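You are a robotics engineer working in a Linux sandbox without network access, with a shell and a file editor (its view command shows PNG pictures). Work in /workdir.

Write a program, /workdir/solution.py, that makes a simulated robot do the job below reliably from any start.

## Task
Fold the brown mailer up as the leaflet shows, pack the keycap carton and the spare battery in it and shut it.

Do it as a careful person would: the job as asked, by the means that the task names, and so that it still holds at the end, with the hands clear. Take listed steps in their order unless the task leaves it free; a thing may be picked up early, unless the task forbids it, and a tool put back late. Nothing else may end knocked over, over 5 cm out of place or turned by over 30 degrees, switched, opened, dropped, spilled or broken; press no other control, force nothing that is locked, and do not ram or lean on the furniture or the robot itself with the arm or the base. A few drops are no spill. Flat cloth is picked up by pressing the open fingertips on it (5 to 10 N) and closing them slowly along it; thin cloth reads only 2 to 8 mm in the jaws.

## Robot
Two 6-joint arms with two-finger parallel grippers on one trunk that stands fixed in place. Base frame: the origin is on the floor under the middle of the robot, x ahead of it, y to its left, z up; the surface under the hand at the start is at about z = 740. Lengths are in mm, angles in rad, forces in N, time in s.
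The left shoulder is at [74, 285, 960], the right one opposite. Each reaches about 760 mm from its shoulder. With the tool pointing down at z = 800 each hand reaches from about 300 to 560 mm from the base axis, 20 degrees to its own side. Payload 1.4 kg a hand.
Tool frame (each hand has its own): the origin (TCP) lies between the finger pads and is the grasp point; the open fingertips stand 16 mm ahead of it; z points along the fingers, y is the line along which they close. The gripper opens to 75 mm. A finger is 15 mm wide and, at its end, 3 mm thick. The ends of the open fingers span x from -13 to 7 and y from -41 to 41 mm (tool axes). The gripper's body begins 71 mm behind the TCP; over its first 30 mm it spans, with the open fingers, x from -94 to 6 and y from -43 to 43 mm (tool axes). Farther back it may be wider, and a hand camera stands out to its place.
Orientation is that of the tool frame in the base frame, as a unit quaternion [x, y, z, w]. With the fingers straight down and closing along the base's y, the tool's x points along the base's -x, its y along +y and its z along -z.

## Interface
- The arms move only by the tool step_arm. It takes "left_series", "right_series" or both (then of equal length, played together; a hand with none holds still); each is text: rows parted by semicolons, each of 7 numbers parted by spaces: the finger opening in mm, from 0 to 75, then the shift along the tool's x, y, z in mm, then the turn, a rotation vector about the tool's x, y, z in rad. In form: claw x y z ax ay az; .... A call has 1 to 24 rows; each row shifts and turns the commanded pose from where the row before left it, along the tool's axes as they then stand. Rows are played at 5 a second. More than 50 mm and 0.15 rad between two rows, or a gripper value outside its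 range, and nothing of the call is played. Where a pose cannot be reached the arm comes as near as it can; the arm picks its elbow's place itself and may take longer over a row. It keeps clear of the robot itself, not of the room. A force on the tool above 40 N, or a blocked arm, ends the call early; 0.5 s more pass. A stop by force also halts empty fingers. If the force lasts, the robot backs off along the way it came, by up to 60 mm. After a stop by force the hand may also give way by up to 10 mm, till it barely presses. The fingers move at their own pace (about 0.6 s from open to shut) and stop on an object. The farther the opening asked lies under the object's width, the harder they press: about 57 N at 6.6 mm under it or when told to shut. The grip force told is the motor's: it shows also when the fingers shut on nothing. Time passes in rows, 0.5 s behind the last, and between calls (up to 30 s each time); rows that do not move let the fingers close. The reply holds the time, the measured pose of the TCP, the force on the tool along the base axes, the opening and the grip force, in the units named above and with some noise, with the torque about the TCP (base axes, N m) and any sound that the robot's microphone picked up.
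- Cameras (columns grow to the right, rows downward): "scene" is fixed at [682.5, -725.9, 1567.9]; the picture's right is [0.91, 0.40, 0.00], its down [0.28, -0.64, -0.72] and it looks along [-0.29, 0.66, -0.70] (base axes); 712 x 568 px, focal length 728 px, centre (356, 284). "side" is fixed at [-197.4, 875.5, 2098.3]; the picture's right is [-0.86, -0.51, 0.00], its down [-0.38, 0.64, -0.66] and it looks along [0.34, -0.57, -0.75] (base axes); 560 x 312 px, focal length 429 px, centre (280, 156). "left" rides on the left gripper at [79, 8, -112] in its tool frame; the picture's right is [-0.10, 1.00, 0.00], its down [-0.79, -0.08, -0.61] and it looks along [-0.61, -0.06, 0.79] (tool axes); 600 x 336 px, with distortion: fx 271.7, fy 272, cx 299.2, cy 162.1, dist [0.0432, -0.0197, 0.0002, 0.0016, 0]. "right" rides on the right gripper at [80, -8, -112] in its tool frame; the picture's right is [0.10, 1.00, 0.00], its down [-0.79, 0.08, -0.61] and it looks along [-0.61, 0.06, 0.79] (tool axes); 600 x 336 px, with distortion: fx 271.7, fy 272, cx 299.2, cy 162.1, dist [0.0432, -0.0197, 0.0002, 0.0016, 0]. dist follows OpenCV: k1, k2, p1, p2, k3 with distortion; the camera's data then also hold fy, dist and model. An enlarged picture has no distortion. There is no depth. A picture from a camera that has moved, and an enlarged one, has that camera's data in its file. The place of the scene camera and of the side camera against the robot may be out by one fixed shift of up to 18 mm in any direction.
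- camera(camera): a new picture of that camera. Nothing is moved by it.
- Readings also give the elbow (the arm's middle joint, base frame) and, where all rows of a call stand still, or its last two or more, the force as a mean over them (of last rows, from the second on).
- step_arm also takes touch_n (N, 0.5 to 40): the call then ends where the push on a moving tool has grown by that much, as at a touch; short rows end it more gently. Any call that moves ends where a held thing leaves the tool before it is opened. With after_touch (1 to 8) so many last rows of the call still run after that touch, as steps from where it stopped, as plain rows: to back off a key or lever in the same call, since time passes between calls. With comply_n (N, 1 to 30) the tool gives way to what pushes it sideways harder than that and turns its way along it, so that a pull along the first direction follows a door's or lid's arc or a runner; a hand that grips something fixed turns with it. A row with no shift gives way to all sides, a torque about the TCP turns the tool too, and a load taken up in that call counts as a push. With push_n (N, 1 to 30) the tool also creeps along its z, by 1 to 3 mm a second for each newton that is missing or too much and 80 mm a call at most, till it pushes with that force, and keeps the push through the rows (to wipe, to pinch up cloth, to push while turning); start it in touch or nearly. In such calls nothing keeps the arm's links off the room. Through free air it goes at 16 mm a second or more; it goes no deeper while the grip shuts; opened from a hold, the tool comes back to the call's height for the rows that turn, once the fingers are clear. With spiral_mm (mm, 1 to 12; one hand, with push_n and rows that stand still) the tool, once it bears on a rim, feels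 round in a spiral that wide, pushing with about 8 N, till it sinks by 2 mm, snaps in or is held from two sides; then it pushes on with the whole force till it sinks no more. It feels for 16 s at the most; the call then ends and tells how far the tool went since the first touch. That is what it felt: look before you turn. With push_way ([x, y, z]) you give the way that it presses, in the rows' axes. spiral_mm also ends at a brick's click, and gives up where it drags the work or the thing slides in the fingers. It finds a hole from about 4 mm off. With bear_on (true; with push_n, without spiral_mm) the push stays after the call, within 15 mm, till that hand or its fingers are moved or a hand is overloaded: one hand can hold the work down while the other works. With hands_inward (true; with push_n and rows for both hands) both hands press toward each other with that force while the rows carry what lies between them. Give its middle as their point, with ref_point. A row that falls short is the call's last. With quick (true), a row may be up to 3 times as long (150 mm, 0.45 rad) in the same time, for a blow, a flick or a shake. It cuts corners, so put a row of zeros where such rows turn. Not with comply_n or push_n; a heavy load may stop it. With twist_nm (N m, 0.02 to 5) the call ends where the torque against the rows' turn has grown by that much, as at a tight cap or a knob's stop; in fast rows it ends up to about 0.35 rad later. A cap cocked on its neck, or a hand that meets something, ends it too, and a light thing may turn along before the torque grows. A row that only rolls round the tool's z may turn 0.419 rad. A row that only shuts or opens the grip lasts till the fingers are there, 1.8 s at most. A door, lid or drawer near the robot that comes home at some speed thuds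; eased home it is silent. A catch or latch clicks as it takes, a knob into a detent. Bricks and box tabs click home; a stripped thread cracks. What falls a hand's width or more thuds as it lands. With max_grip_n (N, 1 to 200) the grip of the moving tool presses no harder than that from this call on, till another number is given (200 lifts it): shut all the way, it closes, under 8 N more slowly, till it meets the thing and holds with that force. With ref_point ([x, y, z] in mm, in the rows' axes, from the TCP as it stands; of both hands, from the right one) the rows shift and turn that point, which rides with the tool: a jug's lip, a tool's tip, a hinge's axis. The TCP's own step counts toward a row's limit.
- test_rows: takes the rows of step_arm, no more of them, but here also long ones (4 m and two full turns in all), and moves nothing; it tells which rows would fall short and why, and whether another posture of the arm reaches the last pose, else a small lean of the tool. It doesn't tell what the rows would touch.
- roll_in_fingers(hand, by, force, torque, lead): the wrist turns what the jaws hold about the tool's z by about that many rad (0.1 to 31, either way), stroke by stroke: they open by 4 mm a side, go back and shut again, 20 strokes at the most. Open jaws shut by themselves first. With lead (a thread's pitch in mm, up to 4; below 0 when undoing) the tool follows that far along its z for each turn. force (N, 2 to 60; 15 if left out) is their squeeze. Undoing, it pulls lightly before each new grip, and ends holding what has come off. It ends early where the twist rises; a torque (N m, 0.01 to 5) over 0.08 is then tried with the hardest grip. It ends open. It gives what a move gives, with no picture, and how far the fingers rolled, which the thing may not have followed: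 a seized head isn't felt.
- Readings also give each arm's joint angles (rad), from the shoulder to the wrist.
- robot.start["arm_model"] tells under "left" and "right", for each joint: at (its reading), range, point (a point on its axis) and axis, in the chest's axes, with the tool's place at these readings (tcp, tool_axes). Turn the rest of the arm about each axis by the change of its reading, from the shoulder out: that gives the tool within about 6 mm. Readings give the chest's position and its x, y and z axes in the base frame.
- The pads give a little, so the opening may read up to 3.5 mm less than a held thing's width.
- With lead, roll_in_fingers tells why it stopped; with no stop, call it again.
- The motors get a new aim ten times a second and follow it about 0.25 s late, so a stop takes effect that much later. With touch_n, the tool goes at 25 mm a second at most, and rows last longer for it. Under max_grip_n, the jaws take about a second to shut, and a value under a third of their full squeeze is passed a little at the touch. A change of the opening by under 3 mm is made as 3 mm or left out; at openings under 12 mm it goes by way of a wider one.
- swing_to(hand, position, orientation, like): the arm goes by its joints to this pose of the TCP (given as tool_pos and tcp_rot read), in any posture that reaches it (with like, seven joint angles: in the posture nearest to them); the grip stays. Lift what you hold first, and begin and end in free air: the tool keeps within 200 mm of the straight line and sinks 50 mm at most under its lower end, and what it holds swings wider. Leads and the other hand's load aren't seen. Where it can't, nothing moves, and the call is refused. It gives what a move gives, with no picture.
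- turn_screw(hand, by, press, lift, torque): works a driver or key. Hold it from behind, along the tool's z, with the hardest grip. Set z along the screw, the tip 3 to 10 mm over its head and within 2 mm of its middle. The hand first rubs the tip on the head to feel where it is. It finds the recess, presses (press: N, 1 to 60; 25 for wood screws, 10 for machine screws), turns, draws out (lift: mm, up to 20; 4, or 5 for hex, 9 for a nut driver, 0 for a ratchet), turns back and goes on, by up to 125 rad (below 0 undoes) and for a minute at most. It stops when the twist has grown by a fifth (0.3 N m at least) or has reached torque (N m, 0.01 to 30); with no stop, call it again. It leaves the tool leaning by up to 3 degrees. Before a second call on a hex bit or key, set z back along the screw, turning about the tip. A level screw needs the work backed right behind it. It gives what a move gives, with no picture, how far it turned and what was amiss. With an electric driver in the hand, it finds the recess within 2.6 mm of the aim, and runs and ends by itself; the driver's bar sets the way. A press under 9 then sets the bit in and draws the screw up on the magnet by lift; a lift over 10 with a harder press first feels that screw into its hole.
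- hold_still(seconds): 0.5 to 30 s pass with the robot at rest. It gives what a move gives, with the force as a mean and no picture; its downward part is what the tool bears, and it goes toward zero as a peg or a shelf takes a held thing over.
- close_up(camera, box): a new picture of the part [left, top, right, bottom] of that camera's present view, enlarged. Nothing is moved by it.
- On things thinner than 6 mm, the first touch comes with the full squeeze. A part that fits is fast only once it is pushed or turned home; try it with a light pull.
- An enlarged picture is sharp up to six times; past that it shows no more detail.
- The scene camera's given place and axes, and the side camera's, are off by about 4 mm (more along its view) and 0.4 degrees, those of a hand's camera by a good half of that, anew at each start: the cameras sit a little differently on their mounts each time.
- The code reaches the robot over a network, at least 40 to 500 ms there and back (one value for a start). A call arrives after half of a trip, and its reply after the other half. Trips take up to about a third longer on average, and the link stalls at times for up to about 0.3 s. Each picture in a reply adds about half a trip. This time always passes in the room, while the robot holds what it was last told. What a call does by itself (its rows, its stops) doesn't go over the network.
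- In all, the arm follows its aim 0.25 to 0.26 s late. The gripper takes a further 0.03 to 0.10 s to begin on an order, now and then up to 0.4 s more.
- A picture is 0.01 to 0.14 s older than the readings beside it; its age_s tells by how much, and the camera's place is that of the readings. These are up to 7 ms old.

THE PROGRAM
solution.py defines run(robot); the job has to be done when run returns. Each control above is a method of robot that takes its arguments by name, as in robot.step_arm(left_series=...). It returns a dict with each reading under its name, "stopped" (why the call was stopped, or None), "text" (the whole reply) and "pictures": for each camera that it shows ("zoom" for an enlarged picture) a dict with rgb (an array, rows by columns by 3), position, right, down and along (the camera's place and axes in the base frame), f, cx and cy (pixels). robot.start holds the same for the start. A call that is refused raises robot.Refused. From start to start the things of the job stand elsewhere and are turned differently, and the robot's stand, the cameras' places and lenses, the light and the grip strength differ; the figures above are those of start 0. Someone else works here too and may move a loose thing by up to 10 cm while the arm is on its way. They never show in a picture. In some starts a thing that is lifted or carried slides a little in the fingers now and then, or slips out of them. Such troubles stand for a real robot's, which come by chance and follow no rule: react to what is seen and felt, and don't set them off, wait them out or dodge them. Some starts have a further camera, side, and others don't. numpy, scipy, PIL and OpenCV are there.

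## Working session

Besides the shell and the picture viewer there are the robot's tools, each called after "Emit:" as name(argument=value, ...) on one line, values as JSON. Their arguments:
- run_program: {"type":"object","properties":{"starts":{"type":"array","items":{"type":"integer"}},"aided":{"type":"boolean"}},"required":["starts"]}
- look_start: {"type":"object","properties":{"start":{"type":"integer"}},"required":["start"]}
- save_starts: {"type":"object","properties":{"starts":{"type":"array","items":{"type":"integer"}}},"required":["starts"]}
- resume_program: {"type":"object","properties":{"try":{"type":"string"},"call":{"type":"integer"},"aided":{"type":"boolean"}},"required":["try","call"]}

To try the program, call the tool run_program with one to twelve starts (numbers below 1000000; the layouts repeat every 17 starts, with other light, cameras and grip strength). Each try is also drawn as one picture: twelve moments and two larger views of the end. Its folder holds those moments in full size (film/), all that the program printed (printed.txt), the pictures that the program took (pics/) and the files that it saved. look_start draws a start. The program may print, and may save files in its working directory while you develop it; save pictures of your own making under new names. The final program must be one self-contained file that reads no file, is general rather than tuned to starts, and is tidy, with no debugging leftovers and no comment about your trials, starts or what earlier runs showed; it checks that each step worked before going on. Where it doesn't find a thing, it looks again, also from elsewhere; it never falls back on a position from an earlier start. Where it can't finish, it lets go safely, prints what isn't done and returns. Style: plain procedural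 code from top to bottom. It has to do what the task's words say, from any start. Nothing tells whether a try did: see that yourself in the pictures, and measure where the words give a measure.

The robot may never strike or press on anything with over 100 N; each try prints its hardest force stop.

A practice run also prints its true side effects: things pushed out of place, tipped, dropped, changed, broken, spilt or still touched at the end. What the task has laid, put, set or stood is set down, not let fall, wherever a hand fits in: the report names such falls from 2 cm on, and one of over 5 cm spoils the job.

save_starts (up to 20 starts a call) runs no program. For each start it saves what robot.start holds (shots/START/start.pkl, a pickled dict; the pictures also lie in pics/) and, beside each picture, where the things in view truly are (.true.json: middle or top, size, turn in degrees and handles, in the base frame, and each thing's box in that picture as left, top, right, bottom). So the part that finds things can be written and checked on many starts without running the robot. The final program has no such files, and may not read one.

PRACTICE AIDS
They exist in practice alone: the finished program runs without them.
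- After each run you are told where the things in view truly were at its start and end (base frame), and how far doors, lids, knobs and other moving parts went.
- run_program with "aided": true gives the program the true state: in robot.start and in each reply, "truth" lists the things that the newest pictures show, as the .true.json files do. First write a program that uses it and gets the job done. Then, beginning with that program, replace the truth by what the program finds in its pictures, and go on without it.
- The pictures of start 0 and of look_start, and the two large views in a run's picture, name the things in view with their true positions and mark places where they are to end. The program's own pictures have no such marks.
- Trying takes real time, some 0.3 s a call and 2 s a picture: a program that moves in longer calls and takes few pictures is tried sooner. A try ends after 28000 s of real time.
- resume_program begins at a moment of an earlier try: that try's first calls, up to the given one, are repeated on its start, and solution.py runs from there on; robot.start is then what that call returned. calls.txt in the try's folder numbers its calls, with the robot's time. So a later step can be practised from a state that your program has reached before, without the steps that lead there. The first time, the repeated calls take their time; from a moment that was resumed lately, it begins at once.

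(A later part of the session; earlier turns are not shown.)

```bash
cd /workdir && wc -l src/* && cat src/a_base.py src/b_model.py
```

```text
  337 src/a_base.py
   72 src/b_model.py
  247 src/c_see.py
  155 src/d_look.py
  101 src/e_table.py
  262 src/f_fold.py
  160 src/g_pack.py
   98 src/h_shut.py
   96 src/i_run.py
 1528 total
"""Fold the brown mailer, pack the keycap carton and the spare battery in it and shut it.

Lengths are in mm, forces in N and angles in degrees, except joint angles (rad). The mailer's frame has its origin
under the middle of its floor, X along the floor's long side and Y toward the lid. Work is described for the right
end of the mailer and mirrored for the left end: the "work" hand is the one at that end, the other one is "hold".
"""
import cv2
import numpy as np
from scipy.spatial.transform import Rotation

HANDS = ("left", "right")
TABLE = 740.0
EX, EY, UP = np.eye(3)
ZERO = np.zeros(3)
TIP = np.array([0.0, 0.0, 16.0])
JOINTS = [0, 1, 3, 4, 5, 6]
STIFFNESS = np.array([80.0, 80.0, 80.0, 10.0, 10.0, 10.0])
FRICTION_LAG = np.radians([0.3, 0.67, 0.6, 0.4, 0.43, 0.36])
GEAR_PLAY = np.radians([0.15, 0.1, 0.1, 0.4, 0.2, 0.07])
GEAR_FLEX = np.radians([0.05, 0.05, 0.12, 0.3, 0.4, 0.3])
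AS_DRAWN = np.zeros(6)

S = {}


class Trouble(Exception):
    """A step did not go as planned."""


# ---------------------------------------------------------------- geometry

def unit(v):
    return np.asarray(v, float) / np.linalg.norm(v)


def cos_sin(angle):
    return np.cos(np.radians(angle)), np.sin(np.radians(angle))


def heading(angle):
    return np.array([*cos_sin(angle), 0.0])


def wrap(angle, period=360):
    return (angle + period / 2) % period - period / 2


def cross(a, b):
    a, b = np.asarray(a, float), np.asarray(b, float)
    return a[..., [1, 2, 0]] * b[..., [2, 0, 1]] - a[..., [2, 0, 1]] * b[..., [1, 2, 0]]


def rot(vector):
    return cv2.Rodrigues(np.asarray(vector, float))[0]


def turn(axis, angle):
    return rot(unit(axis) * np.radians(angle))


def rotvec(R):
    return Rotation.from_matrix(R).as_rotvec()


def frame(z, x):
    z = unit(z)
    x = unit(x - z * np.dot(x, z))
    return np.column_stack([x, cross(z, x), z])


def tilt(R, toward, angle):
    return turn(cross(UP, toward), angle) @ R


def ori(roll, lean_x=0, lean_y=0):
    """The tool pointing down with its camera toward the heading roll, then its wrist leant toward +X and +Y."""
    R = frame(-UP, heading(roll))
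    lean = np.tan(np.radians([lean_x, lean_y, 0]))
    return tilt(R, lean, np.degrees(np.arctan(np.linalg.norm(lean)))) if lean.any() else R


def fingertip(R, toward, off):
    """In tool axes, the point beside the tip's middle on the side that faces toward."""
    return TIP + [0, np.sign(R[:, 1] @ toward) * off, 0]


# ---------------------------------------------------------------- arms

def load_arm(start, h):
    model, chest = start["arm_model"][h], np.array(start["chest position"])
    u, _, v = np.linalg.svd(np.array(model["tool_axes"]).T)
    limits = np.array(model["range"])[JOINTS]
    limits[2, 0] += 0.15
    return dict(at=np.array(model["at"])[JOINTS], limits=limits, points=np.array(model["point"])[JOINTS] + chest,
                axes=[unit(model["axis"][j]) for j in JOINTS], p=np.array(model["tcp"]) + chest, R=u @ v)


def chain(h, q, foot=None):
    """The tool's pose, and a point on and the direction of each joint's axis; foot shifts and turns the whole arm."""
    arm, foot = S["arm"][h], S["x"][SLOT[h]:SLOT[h] + 6] if foot is None else foot
    R, points, axes = rot(np.radians(foot[3:])), [], []
    t = foot[:3] + arm["points"][0] - R @ arm["points"][0]
    for point, axis, angle in zip(arm["points"], arm["axes"], q - arm["at"]):
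        points.append(R @ point + t)
        axes.append(R @ axis)
        Q = rot(axis * angle)
        R, t = R @ Q, t + R @ (point - Q @ point)
    return R @ arm["p"] + t, R @ arm["R"], np.array(points), np.array(axes)


def fk(h, q, foot=None):
    return chain(h, q, foot)[:2]


def ik(h, p, R, q, rounds=40, foot=None):
    limits = S["arm"][h]["limits"]
    for _ in range(rounds):
        now_p, now_R, points, axes = chain(h, q, foot)
        miss = np.r_[p - now_p, 200 * rotvec(R @ now_R.T)]
        if np.linalg.norm(miss) < 0.02:
            break
        J = np.vstack([cross(axes, now_p - points).T, 200 * axes.T])
        step = np.linalg.solve(J.T @ J + 20 * np.eye(6), J.T @ miss)
        q = np.clip(q + step * min(1, 0.5 / max(np.abs(step).max(), 1e-9)), limits[:, 0], limits[:, 1])
    return q, np.linalg.norm(miss)


def levers(h, q, at):
    """Joint torque (N m) for each newton at the tool point at."""
    p, R, points, axes = chain(h, q)
    return cross(axes, (p + R @ at - points) / 1000)


def call(control, **arguments):
    reply = getattr(S["robot"], control)(**arguments)
    S["read"].update(reply)
    S["clicks"] += str(reply.get("heard") or "").count("click")
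    return reply


def read_pose(h):
    return np.array(S["read"][h + "_tool_pos"]), Rotation.from_quat(S["read"][h + "_tcp_rot"]).as_matrix()


def read_joints(h):
    return ik(h, *read_pose(h), np.array(S["read"][h + "_joint angles"])[JOINTS], foot=AS_DRAWN)[0]


def offsets(h):
    return np.radians(S["x"][SLOT[h] + 6:SLOT[h] + 12])


def sag(h, q):
    """How far the links give way behind their motors, under their weight and the hand's push."""
    _, R, points, axes = chain(h, q)
    middles = [(points[1] + points[2]) / 2, (points[2] + points[3]) / 2, points[3], points[4], points[5] + 30 * R[:, 2]]
    torque = -levers(h, q, TIP) @ S["push"][h]
    for last, (middle, newtons) in enumerate(zip(middles, (12, 10, 4, 4, 7)), 2):
        torque[:last] -= (cross(axes, middle - points) @ UP)[:last] * newtons / 1000
    return GEAR_FLEX * torque + GEAR_PLAY * np.tanh(torque / 0.06 - S["slide"][h] * [3, 0, 0, 0, 0, 3])


def true_joints(h):
    q = read_joints(h)
    return q + offsets(h) + sag(h, q)


def gap(role):
    return S["read"][hand(role) + "_grip_width"]


def resync(h):
    S["slide"][h], S["push"][h] = np.zeros(6), ZERO
    S["q"][h] = S["aim"][h] = true_joints(h)
    S["sent"][h], S["command"][h] = read_joints(h), read_pose(h)


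def hand(role):
    return role if role in HANDS else HANDS[(S["side"] > 0) == (role == "work")]


def work_axes():
    return S["frame"][1] * [S["side"], 1, 1]


def use_frame(pose):
    S["frame"] = np.array([pose[0], pose[1], TABLE]), turn(UP, pose[2])


def spot(p, R, grip=None, at=TIP, push=ZERO, **pace):
    """A waypoint in the base frame: the tool point at is at p and pushes on what it touches with the force push."""
    return dict(p=np.array(p, float), R=R, grip=grip, at=np.array(at, float), push=np.array(push, float), **pace)


def way(p, R, grip=None, at=TIP, push=ZERO, **pace):
    """The same in the mailer's frame, mirrored while the left end is worked on."""
    B, mirror = work_axes(), np.array([1, S["side"], 1])
    return spot(S["frame"][0] + B @ p, B @ R * mirror, grip, at * mirror, B @ push, **pace)


def tip(h, at=TIP):
    p, R = fk(h, true_joints(h))
    return p + R @ at


def where(role, at=TIP):
    return work_axes().T @ (tip(hand(role), at) - S["frame"][0])


def pushing(role):
    """The force that the fingertips put on what they touch, from how far the soft joints give way."""
    h = hand(role)
    q = read_joints(h)
    give = (S["sent"][h] - FRICTION_LAG * S["slide"][h] - q) / FRICTION_LAG
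    J = levers(h, q, TIP) / (STIFFNESS * FRICTION_LAG)[:, None]
    return work_axes().T @ np.linalg.lstsq(J, give, rcond=None)[0]


def straight(h, ways, mm):
    """Joint angles, push and grip for each row of straight lines through the waypoints."""
    track, q, push, grip = [], S["q"][h], S["push"][h], S["grip"][h]
    for w in ways:
        new_grip = grip if w["grip"] is None else w["grip"]
        at = w["at"] + EY * np.sign(w["at"][1]) * (grip - new_grip) / 2 * w.get("on_pad", False)
        p, R = fk(h, q)
        p, swing = p + R @ at, rotvec(w["R"] @ R.T)
        rows = w.get("rows") or int(np.ceil(max(
            np.linalg.norm(w["p"] - p) / w.get("mm", mm) - 0.05, np.linalg.norm(swing) / 0.11,
            np.linalg.norm(w["push"] - push) / 4, abs(new_grip - grip) / 25, 1)))
        for t in np.arange(1, rows + 1) / rows:
            row_R, row_at = rot(swing * t) @ R, at + (w["at"] - at) * t
            q, miss = ik(h, p + (w["p"] - p) * t - row_R @ row_at, row_R, q)
            if miss > 6:
                raise Trouble("the %s arm cannot reach" % h)
            row_push = push + (w["push"] - push) * t
            track.append((q, levers(h, q, row_at) @ row_push / STIFFNESS, grip + (new_grip - grip) * t, row_push))
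        push, grip = w["push"], new_grip
    return track


def send(poses, **options):
    """Plays rows of (position, axes, grip); tells why they stopped, if they did."""
    for first in range(0, len(next(iter(poses.values()))), 24):
        series = {}
        for h, rows in poses.items():
            text = []
            for p, R, grip in rows[first:first + 24]:
                old_p, old_R = S["command"][h]
                text.append("%.1f %.3f %.3f %.3f %.5f %.5f %.5f" % (grip, *old_R.T @ (p - old_p), *rotvec(old_R.T @ R)))
                S["command"][h], S["grip"][h] = (p, R), grip
            series[h + "_series"] = ";".join(text)
        try:
            reply = call("step_arm", **series, **options)
        except S["robot"].Refused as refusal:
            return str(refusal)
        if reply["stopped"] or "out of reach" in reply["text"]:
            return reply["stopped"] or "out of reach"
    return None


def play(tracks, **options):
    """Commands the joints beyond their goals by what friction and the wanted push will take away."""
    count, poses = max(map(len, tracks.values())), {h: [] for h in tracks}
    idle = {h: [(S["q"][h], S["aim"][h] - S["q"][h], S["grip"][h], S["push"][h])] for h in HANDS}
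    rows = [{h: track[min(k, len(track) - 1)] for h, track in {**idle, **tracks}.items()} for k in range(count)]
    for row in rows:
        legs = {}
        for h in tracks:
            (q, give, grip, push), limits = row[h], S["arm"][h]["limits"]
            S["slide"][h] = np.clip(S["slide"][h] + (q + give - S["aim"][h]) / 0.002, -1, 1)
            S["q"][h], S["aim"][h], S["push"][h] = q, q + give, push
            motors = q + give + FRICTION_LAG * S["slide"][h] - offsets(h) - sag(h, q)
            S["sent"][h] = np.clip(motors, limits[:, 0] + 0.01, limits[:, 1] - 0.01)
            (p0, R0), (p1, R1) = (poses[h][-1] if poses[h] else S["command"][h])[:2], fk(h, S["sent"][h], AS_DRAWN)
            legs[h] = p0, R0, p1 - p0, rotvec(R1 @ R0.T), grip
        parts = int(np.ceil(max(max(np.linalg.norm(leg[2]) / 48, np.linalg.norm(leg[3]) / 0.145, 1) for leg in legs.values())))
        for h, (p0, R0, shift, swing, grip) in legs.items():
            poses[h] += [(p0 + shift * t, rot(swing * t) @ R0, grip) for t in np.arange(1, parts + 1) / parts]
    stop = send(poses, **options)
    if stop:
        for h in HANDS:
            resync(h)
        count = np.argmin([sum(np.linalg.norm(row[h][0] - S["q"][h]) for h in HANDS) for row in rows])
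    S["trail"] += rows[:count]
    if stop and "held thing" in stop and not S["carrying"]:
        play({h: [row[h] for row in rows[count:]] for h in HANDS}, **options)
    elif stop:
        raise Trouble(stop)


def back_out():
    """Both hands go back along the way they came since their last rest, without pushing."""
    rows = [{h: (S["q"][h], None, S["grip"][h]) for h in HANDS}]
    for row in S["trail"][::-1]:
        if any(abs(row[h][0] - rows[-1][h][0]).max() > 0.02 or abs(row[h][2] - rows[-1][h][2]) > 5 for h in HANDS):
            rows.append(row)
    play({h: [(row[h][0], np.zeros(6), row[h][2], ZERO) for row in rows] for h in HANDS}, max_grip_n=200)


def move(mm=30, options={}, **ways):
    """Straight lines through the waypoints given for each hand."""
    play({hand(role): straight(hand(role), path, mm) for role, path in ways.items()}, **options)


def posture(h, w):
    """Joint angles for a waypoint, with the elbow up, and by how much they miss it."""
    arm = S["arm"][h]
    out = w["p"] - arm["points"][0]
    guess = np.array([np.arctan2(out[1], out[0]) * arm["axes"][0][2], 0.8, 1.5, 0.7, 1.57, 0])
    return ik(h, w["p"] - w["R"] @ w["at"], w["R"], guess, 100)


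def swing(**goals):
    """To one waypoint for each hand, turning the joints evenly, but without sinking on the way."""
    tracks = {}
    for role, w in goals.items():
        h = hand(role)
        q, miss = posture(h, w)
        if miss > 6:
            raise Trouble("the %s arm cannot reach" % h)
        along = np.linspace(S["q"][h], q, 9)
        poses = [fk(h, a) for a in along]
        length = max(max(np.linalg.norm(a[0] - b[0]) / 40, np.linalg.norm(rotvec(a[1].T @ b[1])) / 0.125) for a, b in zip(poses, poses[1:]))
        grip = S["grip"][h] if w["grip"] is None else w["grip"]
        tracks[h] = []
        for t in np.linspace(0, 1, int(8 * length) + 2)[1:]:
            between = S["q"][h] + (q - S["q"][h]) * t
            p, R = fk(h, between)
            p[2] = max(p[2], poses[0][0][2] * (1 - t) + poses[-1][0][2] * t)
            tracks[h].append((ik(h, p, R, between)[0], np.zeros(6), grip, ZERO))
    play(tracks)


def wait(seconds):
    call("hold_still", seconds=seconds)


# ---------------------------------------------------------------- the mailer's shape

def panel_outlines():
    """For each panel of the flat blank: its parent, a point on its crease, the way out from it and its outline."""
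    def both_sides(half):
        return half + [(-x, y) for x, y in half[::-1]]

    panels = {
        "floor": (None, None, None, both_sides([(86, -54), (88.3, -54), (88.3, 54), (86, 54)])),
        "front": ("floor", (0, -54), (0, -1), both_sides([(0.1, -103.6), (5.5, -105), (9.3, -109), (10.8, -114.7), (85, -114.7), (85, -54)])),
        "back": ("floor", (0, 54), (0, 1), both_sides([(85, 54), (85, 115)])),
        "lid": ("back", (0, 115), (0, 1), both_sides([(76.7, 115), (76.7, 220)])),
        "tuck": ("lid", (0, 220), (0, 1), both_sides([(73, 220), (73, 252), (71.3, 261), (66.5, 268.5), (59, 273.5), (50, 275.3)]))}
    ear = [(85, 57), (131.8, 57), (135, 60.4), (135, 97), (109.8, 111.4), (85, 112.9)]
    wing = [(76.7, 118), (86, 119.5), (94, 123.5), (102, 130), (129, 162.3), (129, 195.2), (76.7, 213.8)]
    inner = [(156.1, -51.4), (215.3, -48.4), (215.3, -38), (218, -36), (218, -21), (215.3, -19)]
    for sign, end in ((1, "right "), (-1, "left ")):
        for name, parent, outline in (
                ("front ear", "front", [(x, -y) for x, y in ear[::-1]]), ("back ear", "back", ear), ("wing", "lid", wing),
                ("outer", "floor", [(88.3, -55.4), (149.3, -55.4), (149.3, 55.4), (88.3, 55.4)]),
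                ("top", end + "outer", [(149.3, -51.6), (156.1, -51.6), (156.1, 51.6), (149.3, 51.6)]),
                ("inner", end + "top", inner + [(x, -y) for x, y in inner[::-1]])):
            panels[end + name] = parent, (sign * outline[0][0], 0), (sign, 0), [(sign * x, y) for x, y in outline][::sign]
    return panels


PANELS = panel_outlines()
NAMES = list(PANELS)
SLOTS = [[(sx * x, sy * y) for x, y in ((79.6, 17.2), (84.3, 17.2), (84.3, 39.8), (79.6, 39.8))][::-sx * sy] for sx in (-1, 1) for sy in (-1, 1)]


def border_points(ring, step=4):
    """Points along an outline, with the outward direction at each."""
    ring, points = np.array(ring, float), []
    for a, b in zip(ring, np.roll(ring, -1, 0)):
        count = int(np.linalg.norm(b - a) / step)
        points += [[*(a + (b - a) * (i + 0.5) / count), *unit(b - a)[::-1] * [1, -1]] for i in range(count)]
    return np.array(points)


def rim_table():
    """Rows of panel number, x, y, outward x, y and whether it is the panel's own crease; and masks of the panels' faces."""
    rows, faces = [], np.zeros((len(NAMES), 420, 460), np.uint8)
    for i, (name, (parent, at, out, outline)) in enumerate(PANELS.items()):
        cv2.fillPoly(faces[i], [np.round((np.array(outline) + [230, 130]) * 8).astype(np.int32)], 1, shift=3)
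        for point in np.vstack([border_points(ring) for ring in [outline] + (SLOTS if parent is None else [])]):
            if not any(abs((point[:2] - c[1]) @ c[2]) < 0.3 for c in PANELS.values() if c[0] == name):
                rows.append([i, *point, parent is not None and abs((point[:2] - at) @ out) < 0.3])
    return np.array(rows), faces


def carried_by():
    """carried[i, j] is 1 where panel i turns with the crease of panel j."""
    carried = np.eye(len(NAMES))
    for i, name in enumerate(NAMES[1:], 1):
        carried[i] += carried[NAMES.index(PANELS[name][0])]
    return carried[:, 1:]


RIM, FACES = rim_table()
CARRIED = carried_by()


def folded(angles, R=np.eye(3), p=ZERO):
    """Each panel's turn and shift for these crease angles; the flat card's middle plane is at z = 1.5."""
    poses = {"floor": (R, p)}
    for name, (parent, at, out, _) in list(PANELS.items())[1:]:
        Q, crease, (R, p) = turn([out[1], -out[0], 0], angles.get(name, 0)), np.array([*at, 1.5]), poses[parent]
        poses[name] = R @ Q, R @ (crease - Q @ crease) + p
    return poses
```

```bash
cd /workdir && cat src/c_see.py src/d_look.py
```

```text
# ---------------------------------------------------------------- seeing
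# One vector S["x"] holds all that is estimated: for each arm six errors each of its foot, its joints' readings and
# its camera's mount; six of the scene camera's mount; the mailer's x, y and yaw; and the angles of its creases.

SLOT = {"left": 0, "right": 18, "scene": 36}
BOX = 42
CREASE = {name: BOX + 3 + i for i, name in enumerate(NAMES[1:])}
SIZE = BOX + 3 + len(CREASE)
FIRST_GUESS = np.r_[np.tile(np.eye(18)[4] * -0.75, 2), np.zeros(SIZE - 36)]
FIRST_DOUBT = np.array(([2, 2, 2.5, 0.2, 0.3, 0.2, 0.6, 0.35, 0.35, 2, 2, 2] + [2] * 3 + [0.15] * 3) * 2 + [12] * 3 + [0.5] * 3)
BINS = 8


def make_view(picture, camera):
    """A picture's colours as logarithms, where it shows the dark hands, its edges, and the camera's mount."""
    logs = cv2.GaussianBlur(np.log(picture["rgb"].astype(np.float32) + 8), (0, 0), 0.7)
    colour = np.dstack([logs.mean(2), 6 * (logs[..., 0] - logs[..., 1]), 4 * (logs[..., 1] - logs[..., 2])])
    smooth = cv2.GaussianBlur(colour, (0, 0), 1.5)
    tint = smooth[..., 1] / 6 + smooth[..., 2] / 4
    dark = cv2.morphologyEx(((smooth[..., 0] < 4.45) & (tint < 0.36)).astype(np.uint8), cv2.MORPH_OPEN, np.ones((5, 5)))
    view = dict(camera=camera, rgb=picture["rgb"], colour=colour, tint=tint, dark=cv2.dilate(dark, np.ones((9, 9))) > 0,
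                f=np.array([picture["f"], picture.get("fy", picture["f"])]), centre=np.array([picture["cx"], picture["cy"]]),
                lens=picture.get("dist", [0] * 5), p=np.array(picture["position"], float), doubt=0.02,
                R=np.column_stack([picture[axis] for axis in ("right", "down", "along")]))
    if camera in HANDS:
        p, R = read_pose(camera)
        view.update(q=true_joints(camera) - offsets(camera), p=R.T @ (view["p"] - p), R=R.T @ view["R"],
                    doubt=0.08 + 0.04 * np.linalg.norm(S["push"][camera]))
    return aim_view(view, S["x"])


def twist(axis, point):
    return np.radians(np.hstack([cross(point, axis), axis]))


def aim_view(view, x, own=np.zeros(6)):
    """Puts the camera where the estimate has it; notes how it moves with each of its parameters."""
    k = SLOT[view["camera"]]
    mount, p, R, twists = x[k:k + 6] + own, ZERO, np.eye(3), []
    if view["camera"] in HANDS:
        p, R, points, axes = chain(view["camera"], view["q"] + np.radians(x[k + 6:k + 12] + own), x[k:k + 6])
        mount, twists = x[k + 12:k + 18], [np.eye(3, 6), twist(np.eye(3), points[0]), twist(axes, points)]
    view["eye"] = p + R @ (view["p"] + mount[:3])
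    view["axes"] = R @ rot(np.radians(mount[3:])) @ view["R"]
    view["twists"] = np.vstack(twists + [R.T @ np.eye(3, 6), twist(R.T, view["eye"])])
    return view


def project(view, points, hands=True):
    """Pixel positions, and whether they lie in the picture and, unless hands is false, clear of the dark hands."""
    d = (points - view["eye"]) @ view["axes"]
    ahead = d[..., 2] > 0.5 * np.linalg.norm(d, axis=-1)
    x, y = np.moveaxis(d[..., :2] / np.where(ahead, d[..., 2], 1e4)[..., None], -1, 0)
    k1, k2, p1, p2, k3 = view["lens"]
    r2 = x * x + y * y
    scale = 1 + r2 * (k1 + r2 * (k2 + r2 * k3)) + 2 * (p1 * y + p2 * x)
    uv = view["centre"] + view["f"] * np.stack([x * scale + p2 * r2, y * scale + p1 * r2], -1)
    inside = (uv > 3).all(-1) & (uv < np.array(view["dark"].shape[::-1]) - 3).all(-1)
    return uv, ahead & inside & ~(hands & view["dark"][pixel(view, uv)])


def pixel(view, uv):
    rows, columns = view["dark"].shape
    return np.clip(uv[..., 1], 0, rows - 1).astype(int), np.clip(uv[..., 0], 0, columns - 1).astype(int)


def sample(image, uv):
    flat = uv.reshape(-1, 2).astype(np.float32) - 0.5
    padded = np.vstack([flat, np.zeros((500 - len(flat) % 500, 2), np.float32)]).reshape(-1, 500, 2)
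    values = cv2.remap(image, padded[..., 0], padded[..., 1], cv2.INTER_LINEAR, borderMode=cv2.BORDER_REPLICATE)
    return values.reshape(-1, *image.shape[2:])[:len(flat)].reshape(uv.shape[:-1] + image.shape[2:])


def panel_poses(x):
    poses = folded({name: x[i] for name, i in CREASE.items()}, turn(UP, x[BOX + 2]), np.array([x[BOX], x[BOX + 1], TABLE]))
    return np.array([R for R, _ in poses.values()]), np.array([p for _, p in poses.values()])


def visible_edges(x, eye):
    """The cut edges and bent creases that can be seen from eye: their panels, points and directions."""
    Q, t = panel_poses(x)
    panel, crease = RIM[:, 0].astype(int), RIM[:, 5] > 0
    local_eye = np.einsum("pji,pj->pi", Q, eye - t) - 1.5 * UP
    flat, out = np.c_[RIM[:, 1:3], 0 * panel], np.c_[RIM[:, 3:5], 0 * panel]
    sight = local_eye[panel] - flat
    near, facing = np.sign(sight[:, 2:]) * UP, (sight * out).sum(1)
    bend = np.radians(x[BOX + 2 + panel]) * crease
    outside = (sight[:, 2] < 0) | (facing * np.sin(bend) > sight[:, 2] * np.cos(bend))
    corner = out * np.sin(bend / 2)[:, None] - UP * np.cos(bend / 2)[:, None]
    groups = [(~crease, near), (~crease & (facing > 0), -near), ((bend > 0.7) & outside, corner)]
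    index = np.concatenate([np.flatnonzero(use) for use, _ in groups])
    panel, flat = panel[index], flat[index] + 1.5 * (UP + np.vstack([off[use] for use, off in groups]))
    points = np.einsum("nij,nj->ni", Q[panel], flat) + t[panel]
    rays = (points - eye) @ Q
    share = -local_eye[:, 2:] / np.where(abs(rays[..., 2]) < 1e-6, 1e-6, rays[..., 2])
    hit = np.clip(local_eye[:, None, :2] + share[..., None] * rays[..., :2] + [230.5, 130.5], 0, [459, 419]).astype(int)
    before = (share > 0) & ((1 - share) * np.linalg.norm(points - eye, axis=1) > 4) & (abs(local_eye[:, 2:] + rays[..., 2]) > 1.6)
    seen = ~(before & (FACES[np.arange(len(Q))[:, None], hit[..., 1], hit[..., 0]] > 0)).any(0)
    seen &= ~np.array(["ear" in name and x[CREASE[name.split()[0] + " inner"]] > 70 for name in NAMES])[panel] & (points[:, 2] > TABLE - 0.5)
    return panel[seen], points[seen], np.einsum("nij,nj->ni", Q[panel], cross(UP, out[index]))[seen]


def in_picture(view, x):
    """The visible edge points that fall in the picture, with their pixels and their directions there."""
    panel, points, along = visible_edges(x, view["eye"])
    uv, ok = project(view, points)
    step = project(view, points[ok] + along[ok])[0] - uv[ok]
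    return panel[ok], points[ok], uv[ok], step / (np.linalg.norm(step, axis=1)[:, None] + 1e-9)


def edge_offsets(view, uv, along, width):
    """How far across each of the model's edges the picture shows one, within about width pixels; and how surely."""
    offsets_tried = np.arange(-np.ceil(3 * width) - 1, np.ceil(3 * width) + 1.1, 0.5)
    probes = uv[:, None] + offsets_tried[:, None] * (along[:, ::-1] * [1, -1])[:, None]
    profile = sum(sample(view["colour"], probes + k * along[:, None]) for k in (-2, 0, 2)) / 3
    strength = np.linalg.norm(profile[:, 4:] - profile[:, :-4], axis=2) * ~view["dark"][pixel(view, probes[:, 2:-2])]
    strength = np.minimum(strength, 0.5) ** 2
    weight = (strength / (strength.max(1, keepdims=True) + 0.01)) ** 1.5 * np.exp(-0.5 * (offsets_tried[2:-2] / width) ** 2)
    total = weight.sum(1)
    return weight @ offsets_tried[2:-2] / (total + 1e-9), total / (total + 0.3)


def edge_rows(view, x, width, seen_at=None):
    """The edges' misses in pixels, their weights, and how they change with the estimate."""
    panel, points, uv, along = in_picture(view, x)
    across = along[:, ::-1] * [1, -1]
    if seen_at is None:
        miss, weight = edge_offsets(view, uv, along, width)
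        weight = weight / np.sqrt(1 + (2 * miss / width) ** 2)
    else:
        miss, weight = ((project(view, carry(points, x[BOX:BOX + 3], seen_at))[0] - uv) * across).sum(1), np.ones(len(uv))
    slope = np.stack([((project(view, points + 0.1 * e)[0] - uv) * across).sum(1) for e in np.eye(3)], 1) * 10
    wrench = np.hstack([slope, cross(points, slope)])
    Q, t = panel_poses(x)
    creases = [twist(Q[i] @ [out[1], -out[0], 0], Q[i] @ [*at, 1.5] + t[i]) for i, (_, at, out, _) in list(enumerate(PANELS.values()))[1:]]
    J, k = np.zeros((len(uv), SIZE)), SLOT[view["camera"]]
    J[:, k:k + len(view["twists"])] = -wrench @ view["twists"].T
    J[:, BOX:BOX + 3] = np.c_[slope[:, :2], wrench @ twist(UP, t[0])]
    J[:, BOX + 3:] = wrench @ np.array(creases).T * CARRIED[panel]
    return J, miss, weight / max(width, 2) ** 2


def carry(points, old, new):
    """Points that ride along as the mailer goes from one pose to another."""
    return (points - [old[0], old[1], 0]) @ turn(UP, new[2] - old[2]).T + [new[0], new[1], 0]


def fit(views, doubt, widths=(3, 3, 2, 2, 1.5, 1.5, 1, 1, 1), learn=False):
    """Draws the estimate onto the pictures' edges; doubt is how far the mailer's pose and angles may be out."""
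    count = SIZE + 6 * len(views)
    prior = np.diag(1 / np.r_[np.ones(BOX), doubt, np.repeat([view["doubt"] for view in views], 6)] ** 2)
    prior[:BOX, :BOX] = np.linalg.inv(S["doubt"])
    first = np.r_[S["x"], np.zeros(count - SIZE)]
    x = first.copy()
    for width in widths:
        H, pull = prior.copy(), prior @ (first - x)
        for i, view in enumerate(views):
            own, k = slice(SIZE + 6 * i, SIZE + 6 * i + 6), SLOT[view["camera"]] + 6 * (view["camera"] in HANDS)
            rows, miss, weight = edge_rows(aim_view(view, x, x[own]), x, width, view.get("seen at") if width > 4 else None)
            J = np.hstack([rows, np.zeros((len(rows), count - SIZE))])
            J[:, own] = rows[:, k:k + 6]
            H += J.T @ (J * weight[:, None])
            pull += J.T @ (weight * miss)
        x += np.linalg.solve(H, pull)
    spread = np.linalg.inv(H)
    S["x"][BOX:] = x[BOX:SIZE]
    if learn:
        S["x"][:BOX], S["doubt"] = x[:BOX], spread[:BOX, :BOX]
    return np.sqrt(np.diag(spread))[BOX:SIZE]


def evidence(view, reach):
    """For each direction, from -1 to 1 at each pixel: does an edge run that way within reach pixels?"""
    if reach not in view:
        smooth = cv2.GaussianBlur(view["colour"], (0, 0), 0.8)
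        dx, dy = cv2.Sobel(smooth, -1, 1, 0) / 8, cv2.Sobel(smooth, -1, 0, 1) / 8
        xx, xy, yy = [cv2.GaussianBlur((a * b).sum(2) * ~view["dark"], (0, 0), 1.2) for a, b in ((dx, dx), (dx, dy), (dy, dy))]
        maps = []
        for c, s in zip(*cos_sin(np.arange(BINS) * 360 / BINS)):
            lined_up = np.sqrt(np.maximum(float(c) * (yy - xx) - 2 * float(s) * xy - 0.6 * (xx + yy), 0) / 0.4)
            near = cv2.dilate(lined_up, cv2.getStructuringElement(cv2.MORPH_ELLIPSE, (2 * reach - 1,) * 2))
            maps.append(cv2.GaussianBlur(np.clip(np.log2(near / 0.025 + 1e-3), -1, 1), (0, 0), 0.5 * reach))
        view[reach] = np.array(maps)
    return view[reach]


def direction_bin(along):
    return np.round(np.arctan2(along[..., 1], along[..., 0]) / np.pi * BINS).astype(int) % BINS


def agreement(views, x, reach=2):
    """For each panel, the edge evidence along it and the number of its points in view."""
    total, count = np.zeros(len(NAMES)), np.zeros(len(NAMES))
    for view in views:
        panel, _, uv, along = in_picture(view, x)
        total += np.bincount(panel, evidence(view, reach)[(direction_bin(along), *pixel(view, uv))], len(NAMES))
        count += np.bincount(panel, minlength=len(NAMES))
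    return total, count


def top_view(view, image, grid):
    uv, ok = project(view, grid)
    return sample(image, uv), ok


def table_grid(height, cell):
    x, y = np.meshgrid(np.arange(0, 900, cell), np.arange(-750, 750, cell), indexing="ij")
    return np.dstack([x, y, np.full(x.shape, TABLE + height)])


def outline_scores(view, yaws, cell=4):
    """How well the flat blank's outline fits this picture, for each yaw and each place of its middle on the table."""
    colour, ok = top_view(view, cv2.GaussianBlur(view["colour"], (0, 0), 1), table_grid(2, cell))
    card = cv2.GaussianBlur(colour @ np.float32([-0.5, 1, -0.5]), (0, 0), 1)
    slope = np.dstack([cv2.Sobel(card, -1, 0, 1), cv2.Sobel(card, -1, 1, 0)]) / 8
    slope *= (cv2.erode(ok.astype(np.uint8), np.ones((3, 3))) / (np.linalg.norm(slope, axis=2) + 0.03))[..., None]
    blank, scores = np.pad(FACES.max(0), ((160, 0), (60, 60))).astype(np.float32), []
    blank = cv2.resize(cv2.morphologyEx(blank, cv2.MORPH_CLOSE, np.ones((5, 5))), None, fx=1 / cell, fy=1 / cell, interpolation=cv2.INTER_AREA).T
    for yaw in yaws:
        turned = cv2.warpAffine(blank, cv2.getRotationMatrix2D((len(blank) // 2,) * 2, float(yaw), 1), blank.shape)
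        edges = [cv2.Sobel(turned, -1, 0, 1) / 8, cv2.Sobel(turned, -1, 1, 0) / 8]
        scores.append(sum(cv2.filter2D(slope[..., i], -1, edges[i], borderType=cv2.BORDER_CONSTANT) for i in (0, 1)))
    return np.array(scores)


def best_pose(scores, yaws, cell=4):
    k, i, j = np.unravel_index(scores.argmax(), scores.shape)
    return np.array([i * cell, j * cell - 750, yaws[k]], float)


def find_blank(views):
    """Searches the whole table for the flat blank, and notes where each picture alone would put it."""
    yaws = np.arange(-180, 180, 4)
    total = sum(np.array([cv2.dilate(layer, np.ones((9, 9))) for layer in outline_scores(view, yaws)]) for view in views)
    S["x"][BOX:BOX + 3] = best_pose(total, yaws)
    return total.max() / total[abs(wrap(yaws - S["x"][BOX + 2])) > 20].max()


def fit_blank(views):
    """Fits the flat blank's pose, and with it what is wrong in the joints' readings and the cameras' mounts."""
    pose, yaws = S["x"][BOX:BOX + 3], S["x"][BOX + 2] + np.arange(-10, 11, 2)
    nearby = np.linalg.norm(table_grid(0, 4)[..., :2] - pose[:2], axis=2) < 60
    for view in views:
        view["seen at"] = best_pose(outline_scores(aim_view(view, S["x"]), yaws) * nearby, yaws)
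    fit(views, np.r_[50, 50, 10, np.full(len(CREASE), 0.1)], (5, 4, 4, 4, 3, 3, 3, 2, 2, 1.5, 1.5, 1, 1, 1), learn=True)


def photograph(camera):
    """A view from a hand's camera, or the part of the scene camera's view that holds the mailer."""
    if camera != "scene":
        return make_view(call("camera", camera=hand(camera))["pictures"][hand(camera)], hand(camera))
    wide, middle = aim_view(S["scene"], S["x"]), np.r_[S["x"][BOX:BOX + 2], TABLE + 50]
    size = np.array(wide["dark"].shape[::-1])
    half = size * min(0.5, 240 * wide["f"][0] / np.linalg.norm(middle - wide["eye"]) / size[1])
    centre = np.clip(project(wide, middle)[0], half, size - half)
    box = np.clip([centre - half, centre + half], 0, size).ravel().tolist()
    return make_view(call("close_up", camera=camera, box=box)["pictures"]["zoom"], camera)


def pose_grid(pose, shifts, turns):
    return pose + np.stack(np.meshgrid(shifts, shifts, turns), -1).reshape(-1, 3)


def carry_all(points, pose, poses):
    """The points as they ride along from pose to each of the poses."""
    (c, s), (x, y) = cos_sin(poses[:, 2:] - pose[2]), (points[:, :2] - pose[:2]).T
    return np.dstack([poses[:, :1] + c * x - s * y, poses[:, 1:2] + s * x + c * y, points[:, 2] + 0 * c])


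def search_pose(views, span, step, reach):
    """Moves the estimate to the place within span mm where the edges fit best."""
    pose, count = S["x"][BOX:BOX + 3], int(span / step)
    poses = pose_grid(pose, step * np.arange(-count, count + 1), step / 3 * np.arange(-count, count + 1))
    score = -0.1 * np.linalg.norm((poses - pose) * [1, 1, 3], axis=1)
    for view in views:
        _, points, along = visible_edges(S["x"], view["eye"])
        points, along = points[::3], along[::3]
        for yaw in np.unique(poses[:, 2]):
            these, middle = poses[:, 2] == yaw, np.r_[pose[:2], yaw]
            runs = np.diff([project(view, carry(p, pose, middle))[0] for p in (points, points + along)], axis=0)[0]
            uv, ok = project(view, carry_all(points, pose, poses[these]))
            score[these] += (evidence(view, reach)[(direction_bin(runs), *pixel(view, uv))] * ok).sum(1)
    S["x"][BOX:BOX + 3] = poses[score.argmax()]


def search_creases(views, ranges):
    """Tries each crease through its range, from the floor outward, and keeps the angle that fits best."""
    waiting = sorted(ranges, key=NAMES.index)
    for name in waiting * 2:
        waiting = waiting[1:]
        counted = 1 - CARRIED[:, [NAMES.index(other) - 1 for other in waiting]].max(1, initial=0)
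        tried, scores, x = np.arange(ranges[name][0], ranges[name][1] + 1, 3.0), [], S["x"].copy()
        for x[CREASE[name]] in tried:
            scores.append(agreement(views, x, 3)[0] @ counted)
        scores = cv2.GaussianBlur(np.array(scores), (3, 3), 0).ravel() - 0.05 * abs(tried - S["x"][CREASE[name]])
        S["x"][CREASE[name]] = tried[scores.argmax()]


def named(name):
    return name if name in CREASE else ("right " if S["side"] > 0 else "left ") + name


def angle(name):
    return S["x"][CREASE[named(name)]]


def expect(angles):
    for name, value in angles.items():
        S["x"][CREASE[named(name)]] = value


def share(views):
    """From -1 to 1: how well the views bear the estimate out."""
    total, count = agreement(views, S["x"])
    return total.sum() / (count.sum() + 20)


def suspect(ranges):
    """Notes creases that the next look has to search for, each with the range that it may be in."""
    S["ranges"].update({named(name): span for name, span in ranges.items()})


def measure(views, ranges):
    search_creases(views, {name: span for name, span in ranges.items() if name not in S["locked"]})
    fit(views, np.r_[3, 3, 1, [0.05 if name in S["locked"] else 3 if abs(angle(name)) > 2 else 0.5 for name in CREASE]])


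def glance(ranges):
    """Measures creases with the working hand's camera alone."""
    measure([photograph("work")], {named(name): span for name, span in ranges.items()})


def look():
    """Measures the mailer's pose and its creases with three cameras; searches farther where they fit badly."""
    views, believed, results = [photograph(camera) for camera in ("left", "right", "scene")], S["x"].copy(), []
    for spans in ([(24, 4, 4)], [(130, 10, 9), (12, 3, 3)]):
        S["x"] = believed.copy()
        for span in spans:
            search_pose(views, *span)
        measure(views, S["ranges"])
        results.append((share(views), S["x"].copy()))
        if results[-1][0] > 0.4:
            break
    S["x"], S["ranges"] = max(results, key=lambda result: result[0])[1], {}
    use_frame(S["x"][BOX:BOX + 3])
    return views


# ---------------------------------------------------------------- the things to be packed

ITEMS = {"battery": (70, 38, 18), "carton": (95, 50, 17)}


def item_tone(view, name):
    """How far each pixel's colour is from the table's toward the orange battery's or the green carton's, up to 1."""
    if name not in view:
        red = cv2.GaussianBlur(view["colour"][..., 1], (0, 0), 1)
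        red -= np.median(red[(view["tint"] > 0.3) & ~view["dark"]])
        view[name] = np.clip(red / 1.8 if name == "battery" else -red / 1.6, 0, 1)
    return view[name]


def item_scores(view, name, poses, base, margin):
    """For each pose and side of the thing, how much more its colour shows just inside its outline than outside."""
    length, width, height = ITEMS[name]
    out = np.repeat([EX, EY, -EX, -EY], 9, 0)
    rim = (out + cross(UP, out) * np.tile(np.linspace(-0.8, 0.8, 9), 4)[:, None]) * [length / 2, width / 2, 0]
    inner, outer = [carry_all(rim + out * d, ZERO, poses) for d in (-margin, margin)]
    hides_foot = ((view["eye"] - inner) * (outer - inner)).sum(2, keepdims=True) < 0
    tones = []
    for points in (inner, outer):
        uv, ok = project(view, points + UP * (TABLE + base + height * hides_foot), hands=False)
        tones.append(np.where(ok, sample(item_tone(view, name), uv), np.nan))
    return np.nan_to_num(tones[0] - tones[1]).reshape(-1, 4, 9).mean(2)


def fit_item(views, name, place, base=0):
    """The thing's pose near place, and how clearly its two worst opposite sides show."""
    pose, turns = np.r_[place[:2], 0], np.arange(0, 180, 10)
    for step in (6, 2, 0.7):
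        poses = pose_grid(pose, step * np.arange(-4, 5), turns)
        sides = np.array([item_scores(view, name, poses, base, max(step, 2.5)) for view in views])
        best = sides.sum((0, 2)).argmax()
        pose, turns = poses[best], step * np.arange(-3, 4) / 2
    return pose, sides[:, best].max(0).reshape(2, 2).mean(0).min()


def find_item(views, name, base=0):
    """Searches the table within reach for the thing; None where it does not show."""
    grid, votes, found = table_grid(base + 12, 5), 0, []
    for view in views:
        uv, ok = project(view, grid, hands=False)
        votes = votes + ok * (sample(item_tone(view, name), uv) > 0.85)
    votes = cv2.GaussianBlur(votes.astype(np.float32), (0, 0), 3) * (grid[..., 0] > 90) * (grid[..., 0] < 720)
    for _ in range(3):
        place = grid.reshape(-1, 3)[votes.argmax()]
        votes *= np.linalg.norm(grid - place, axis=2) > 60
        found.append(fit_item(views, name, place, base))
    pose, clarity = max(found, key=lambda candidate: candidate[1])
    return pose if clarity > 0.4 else None
```

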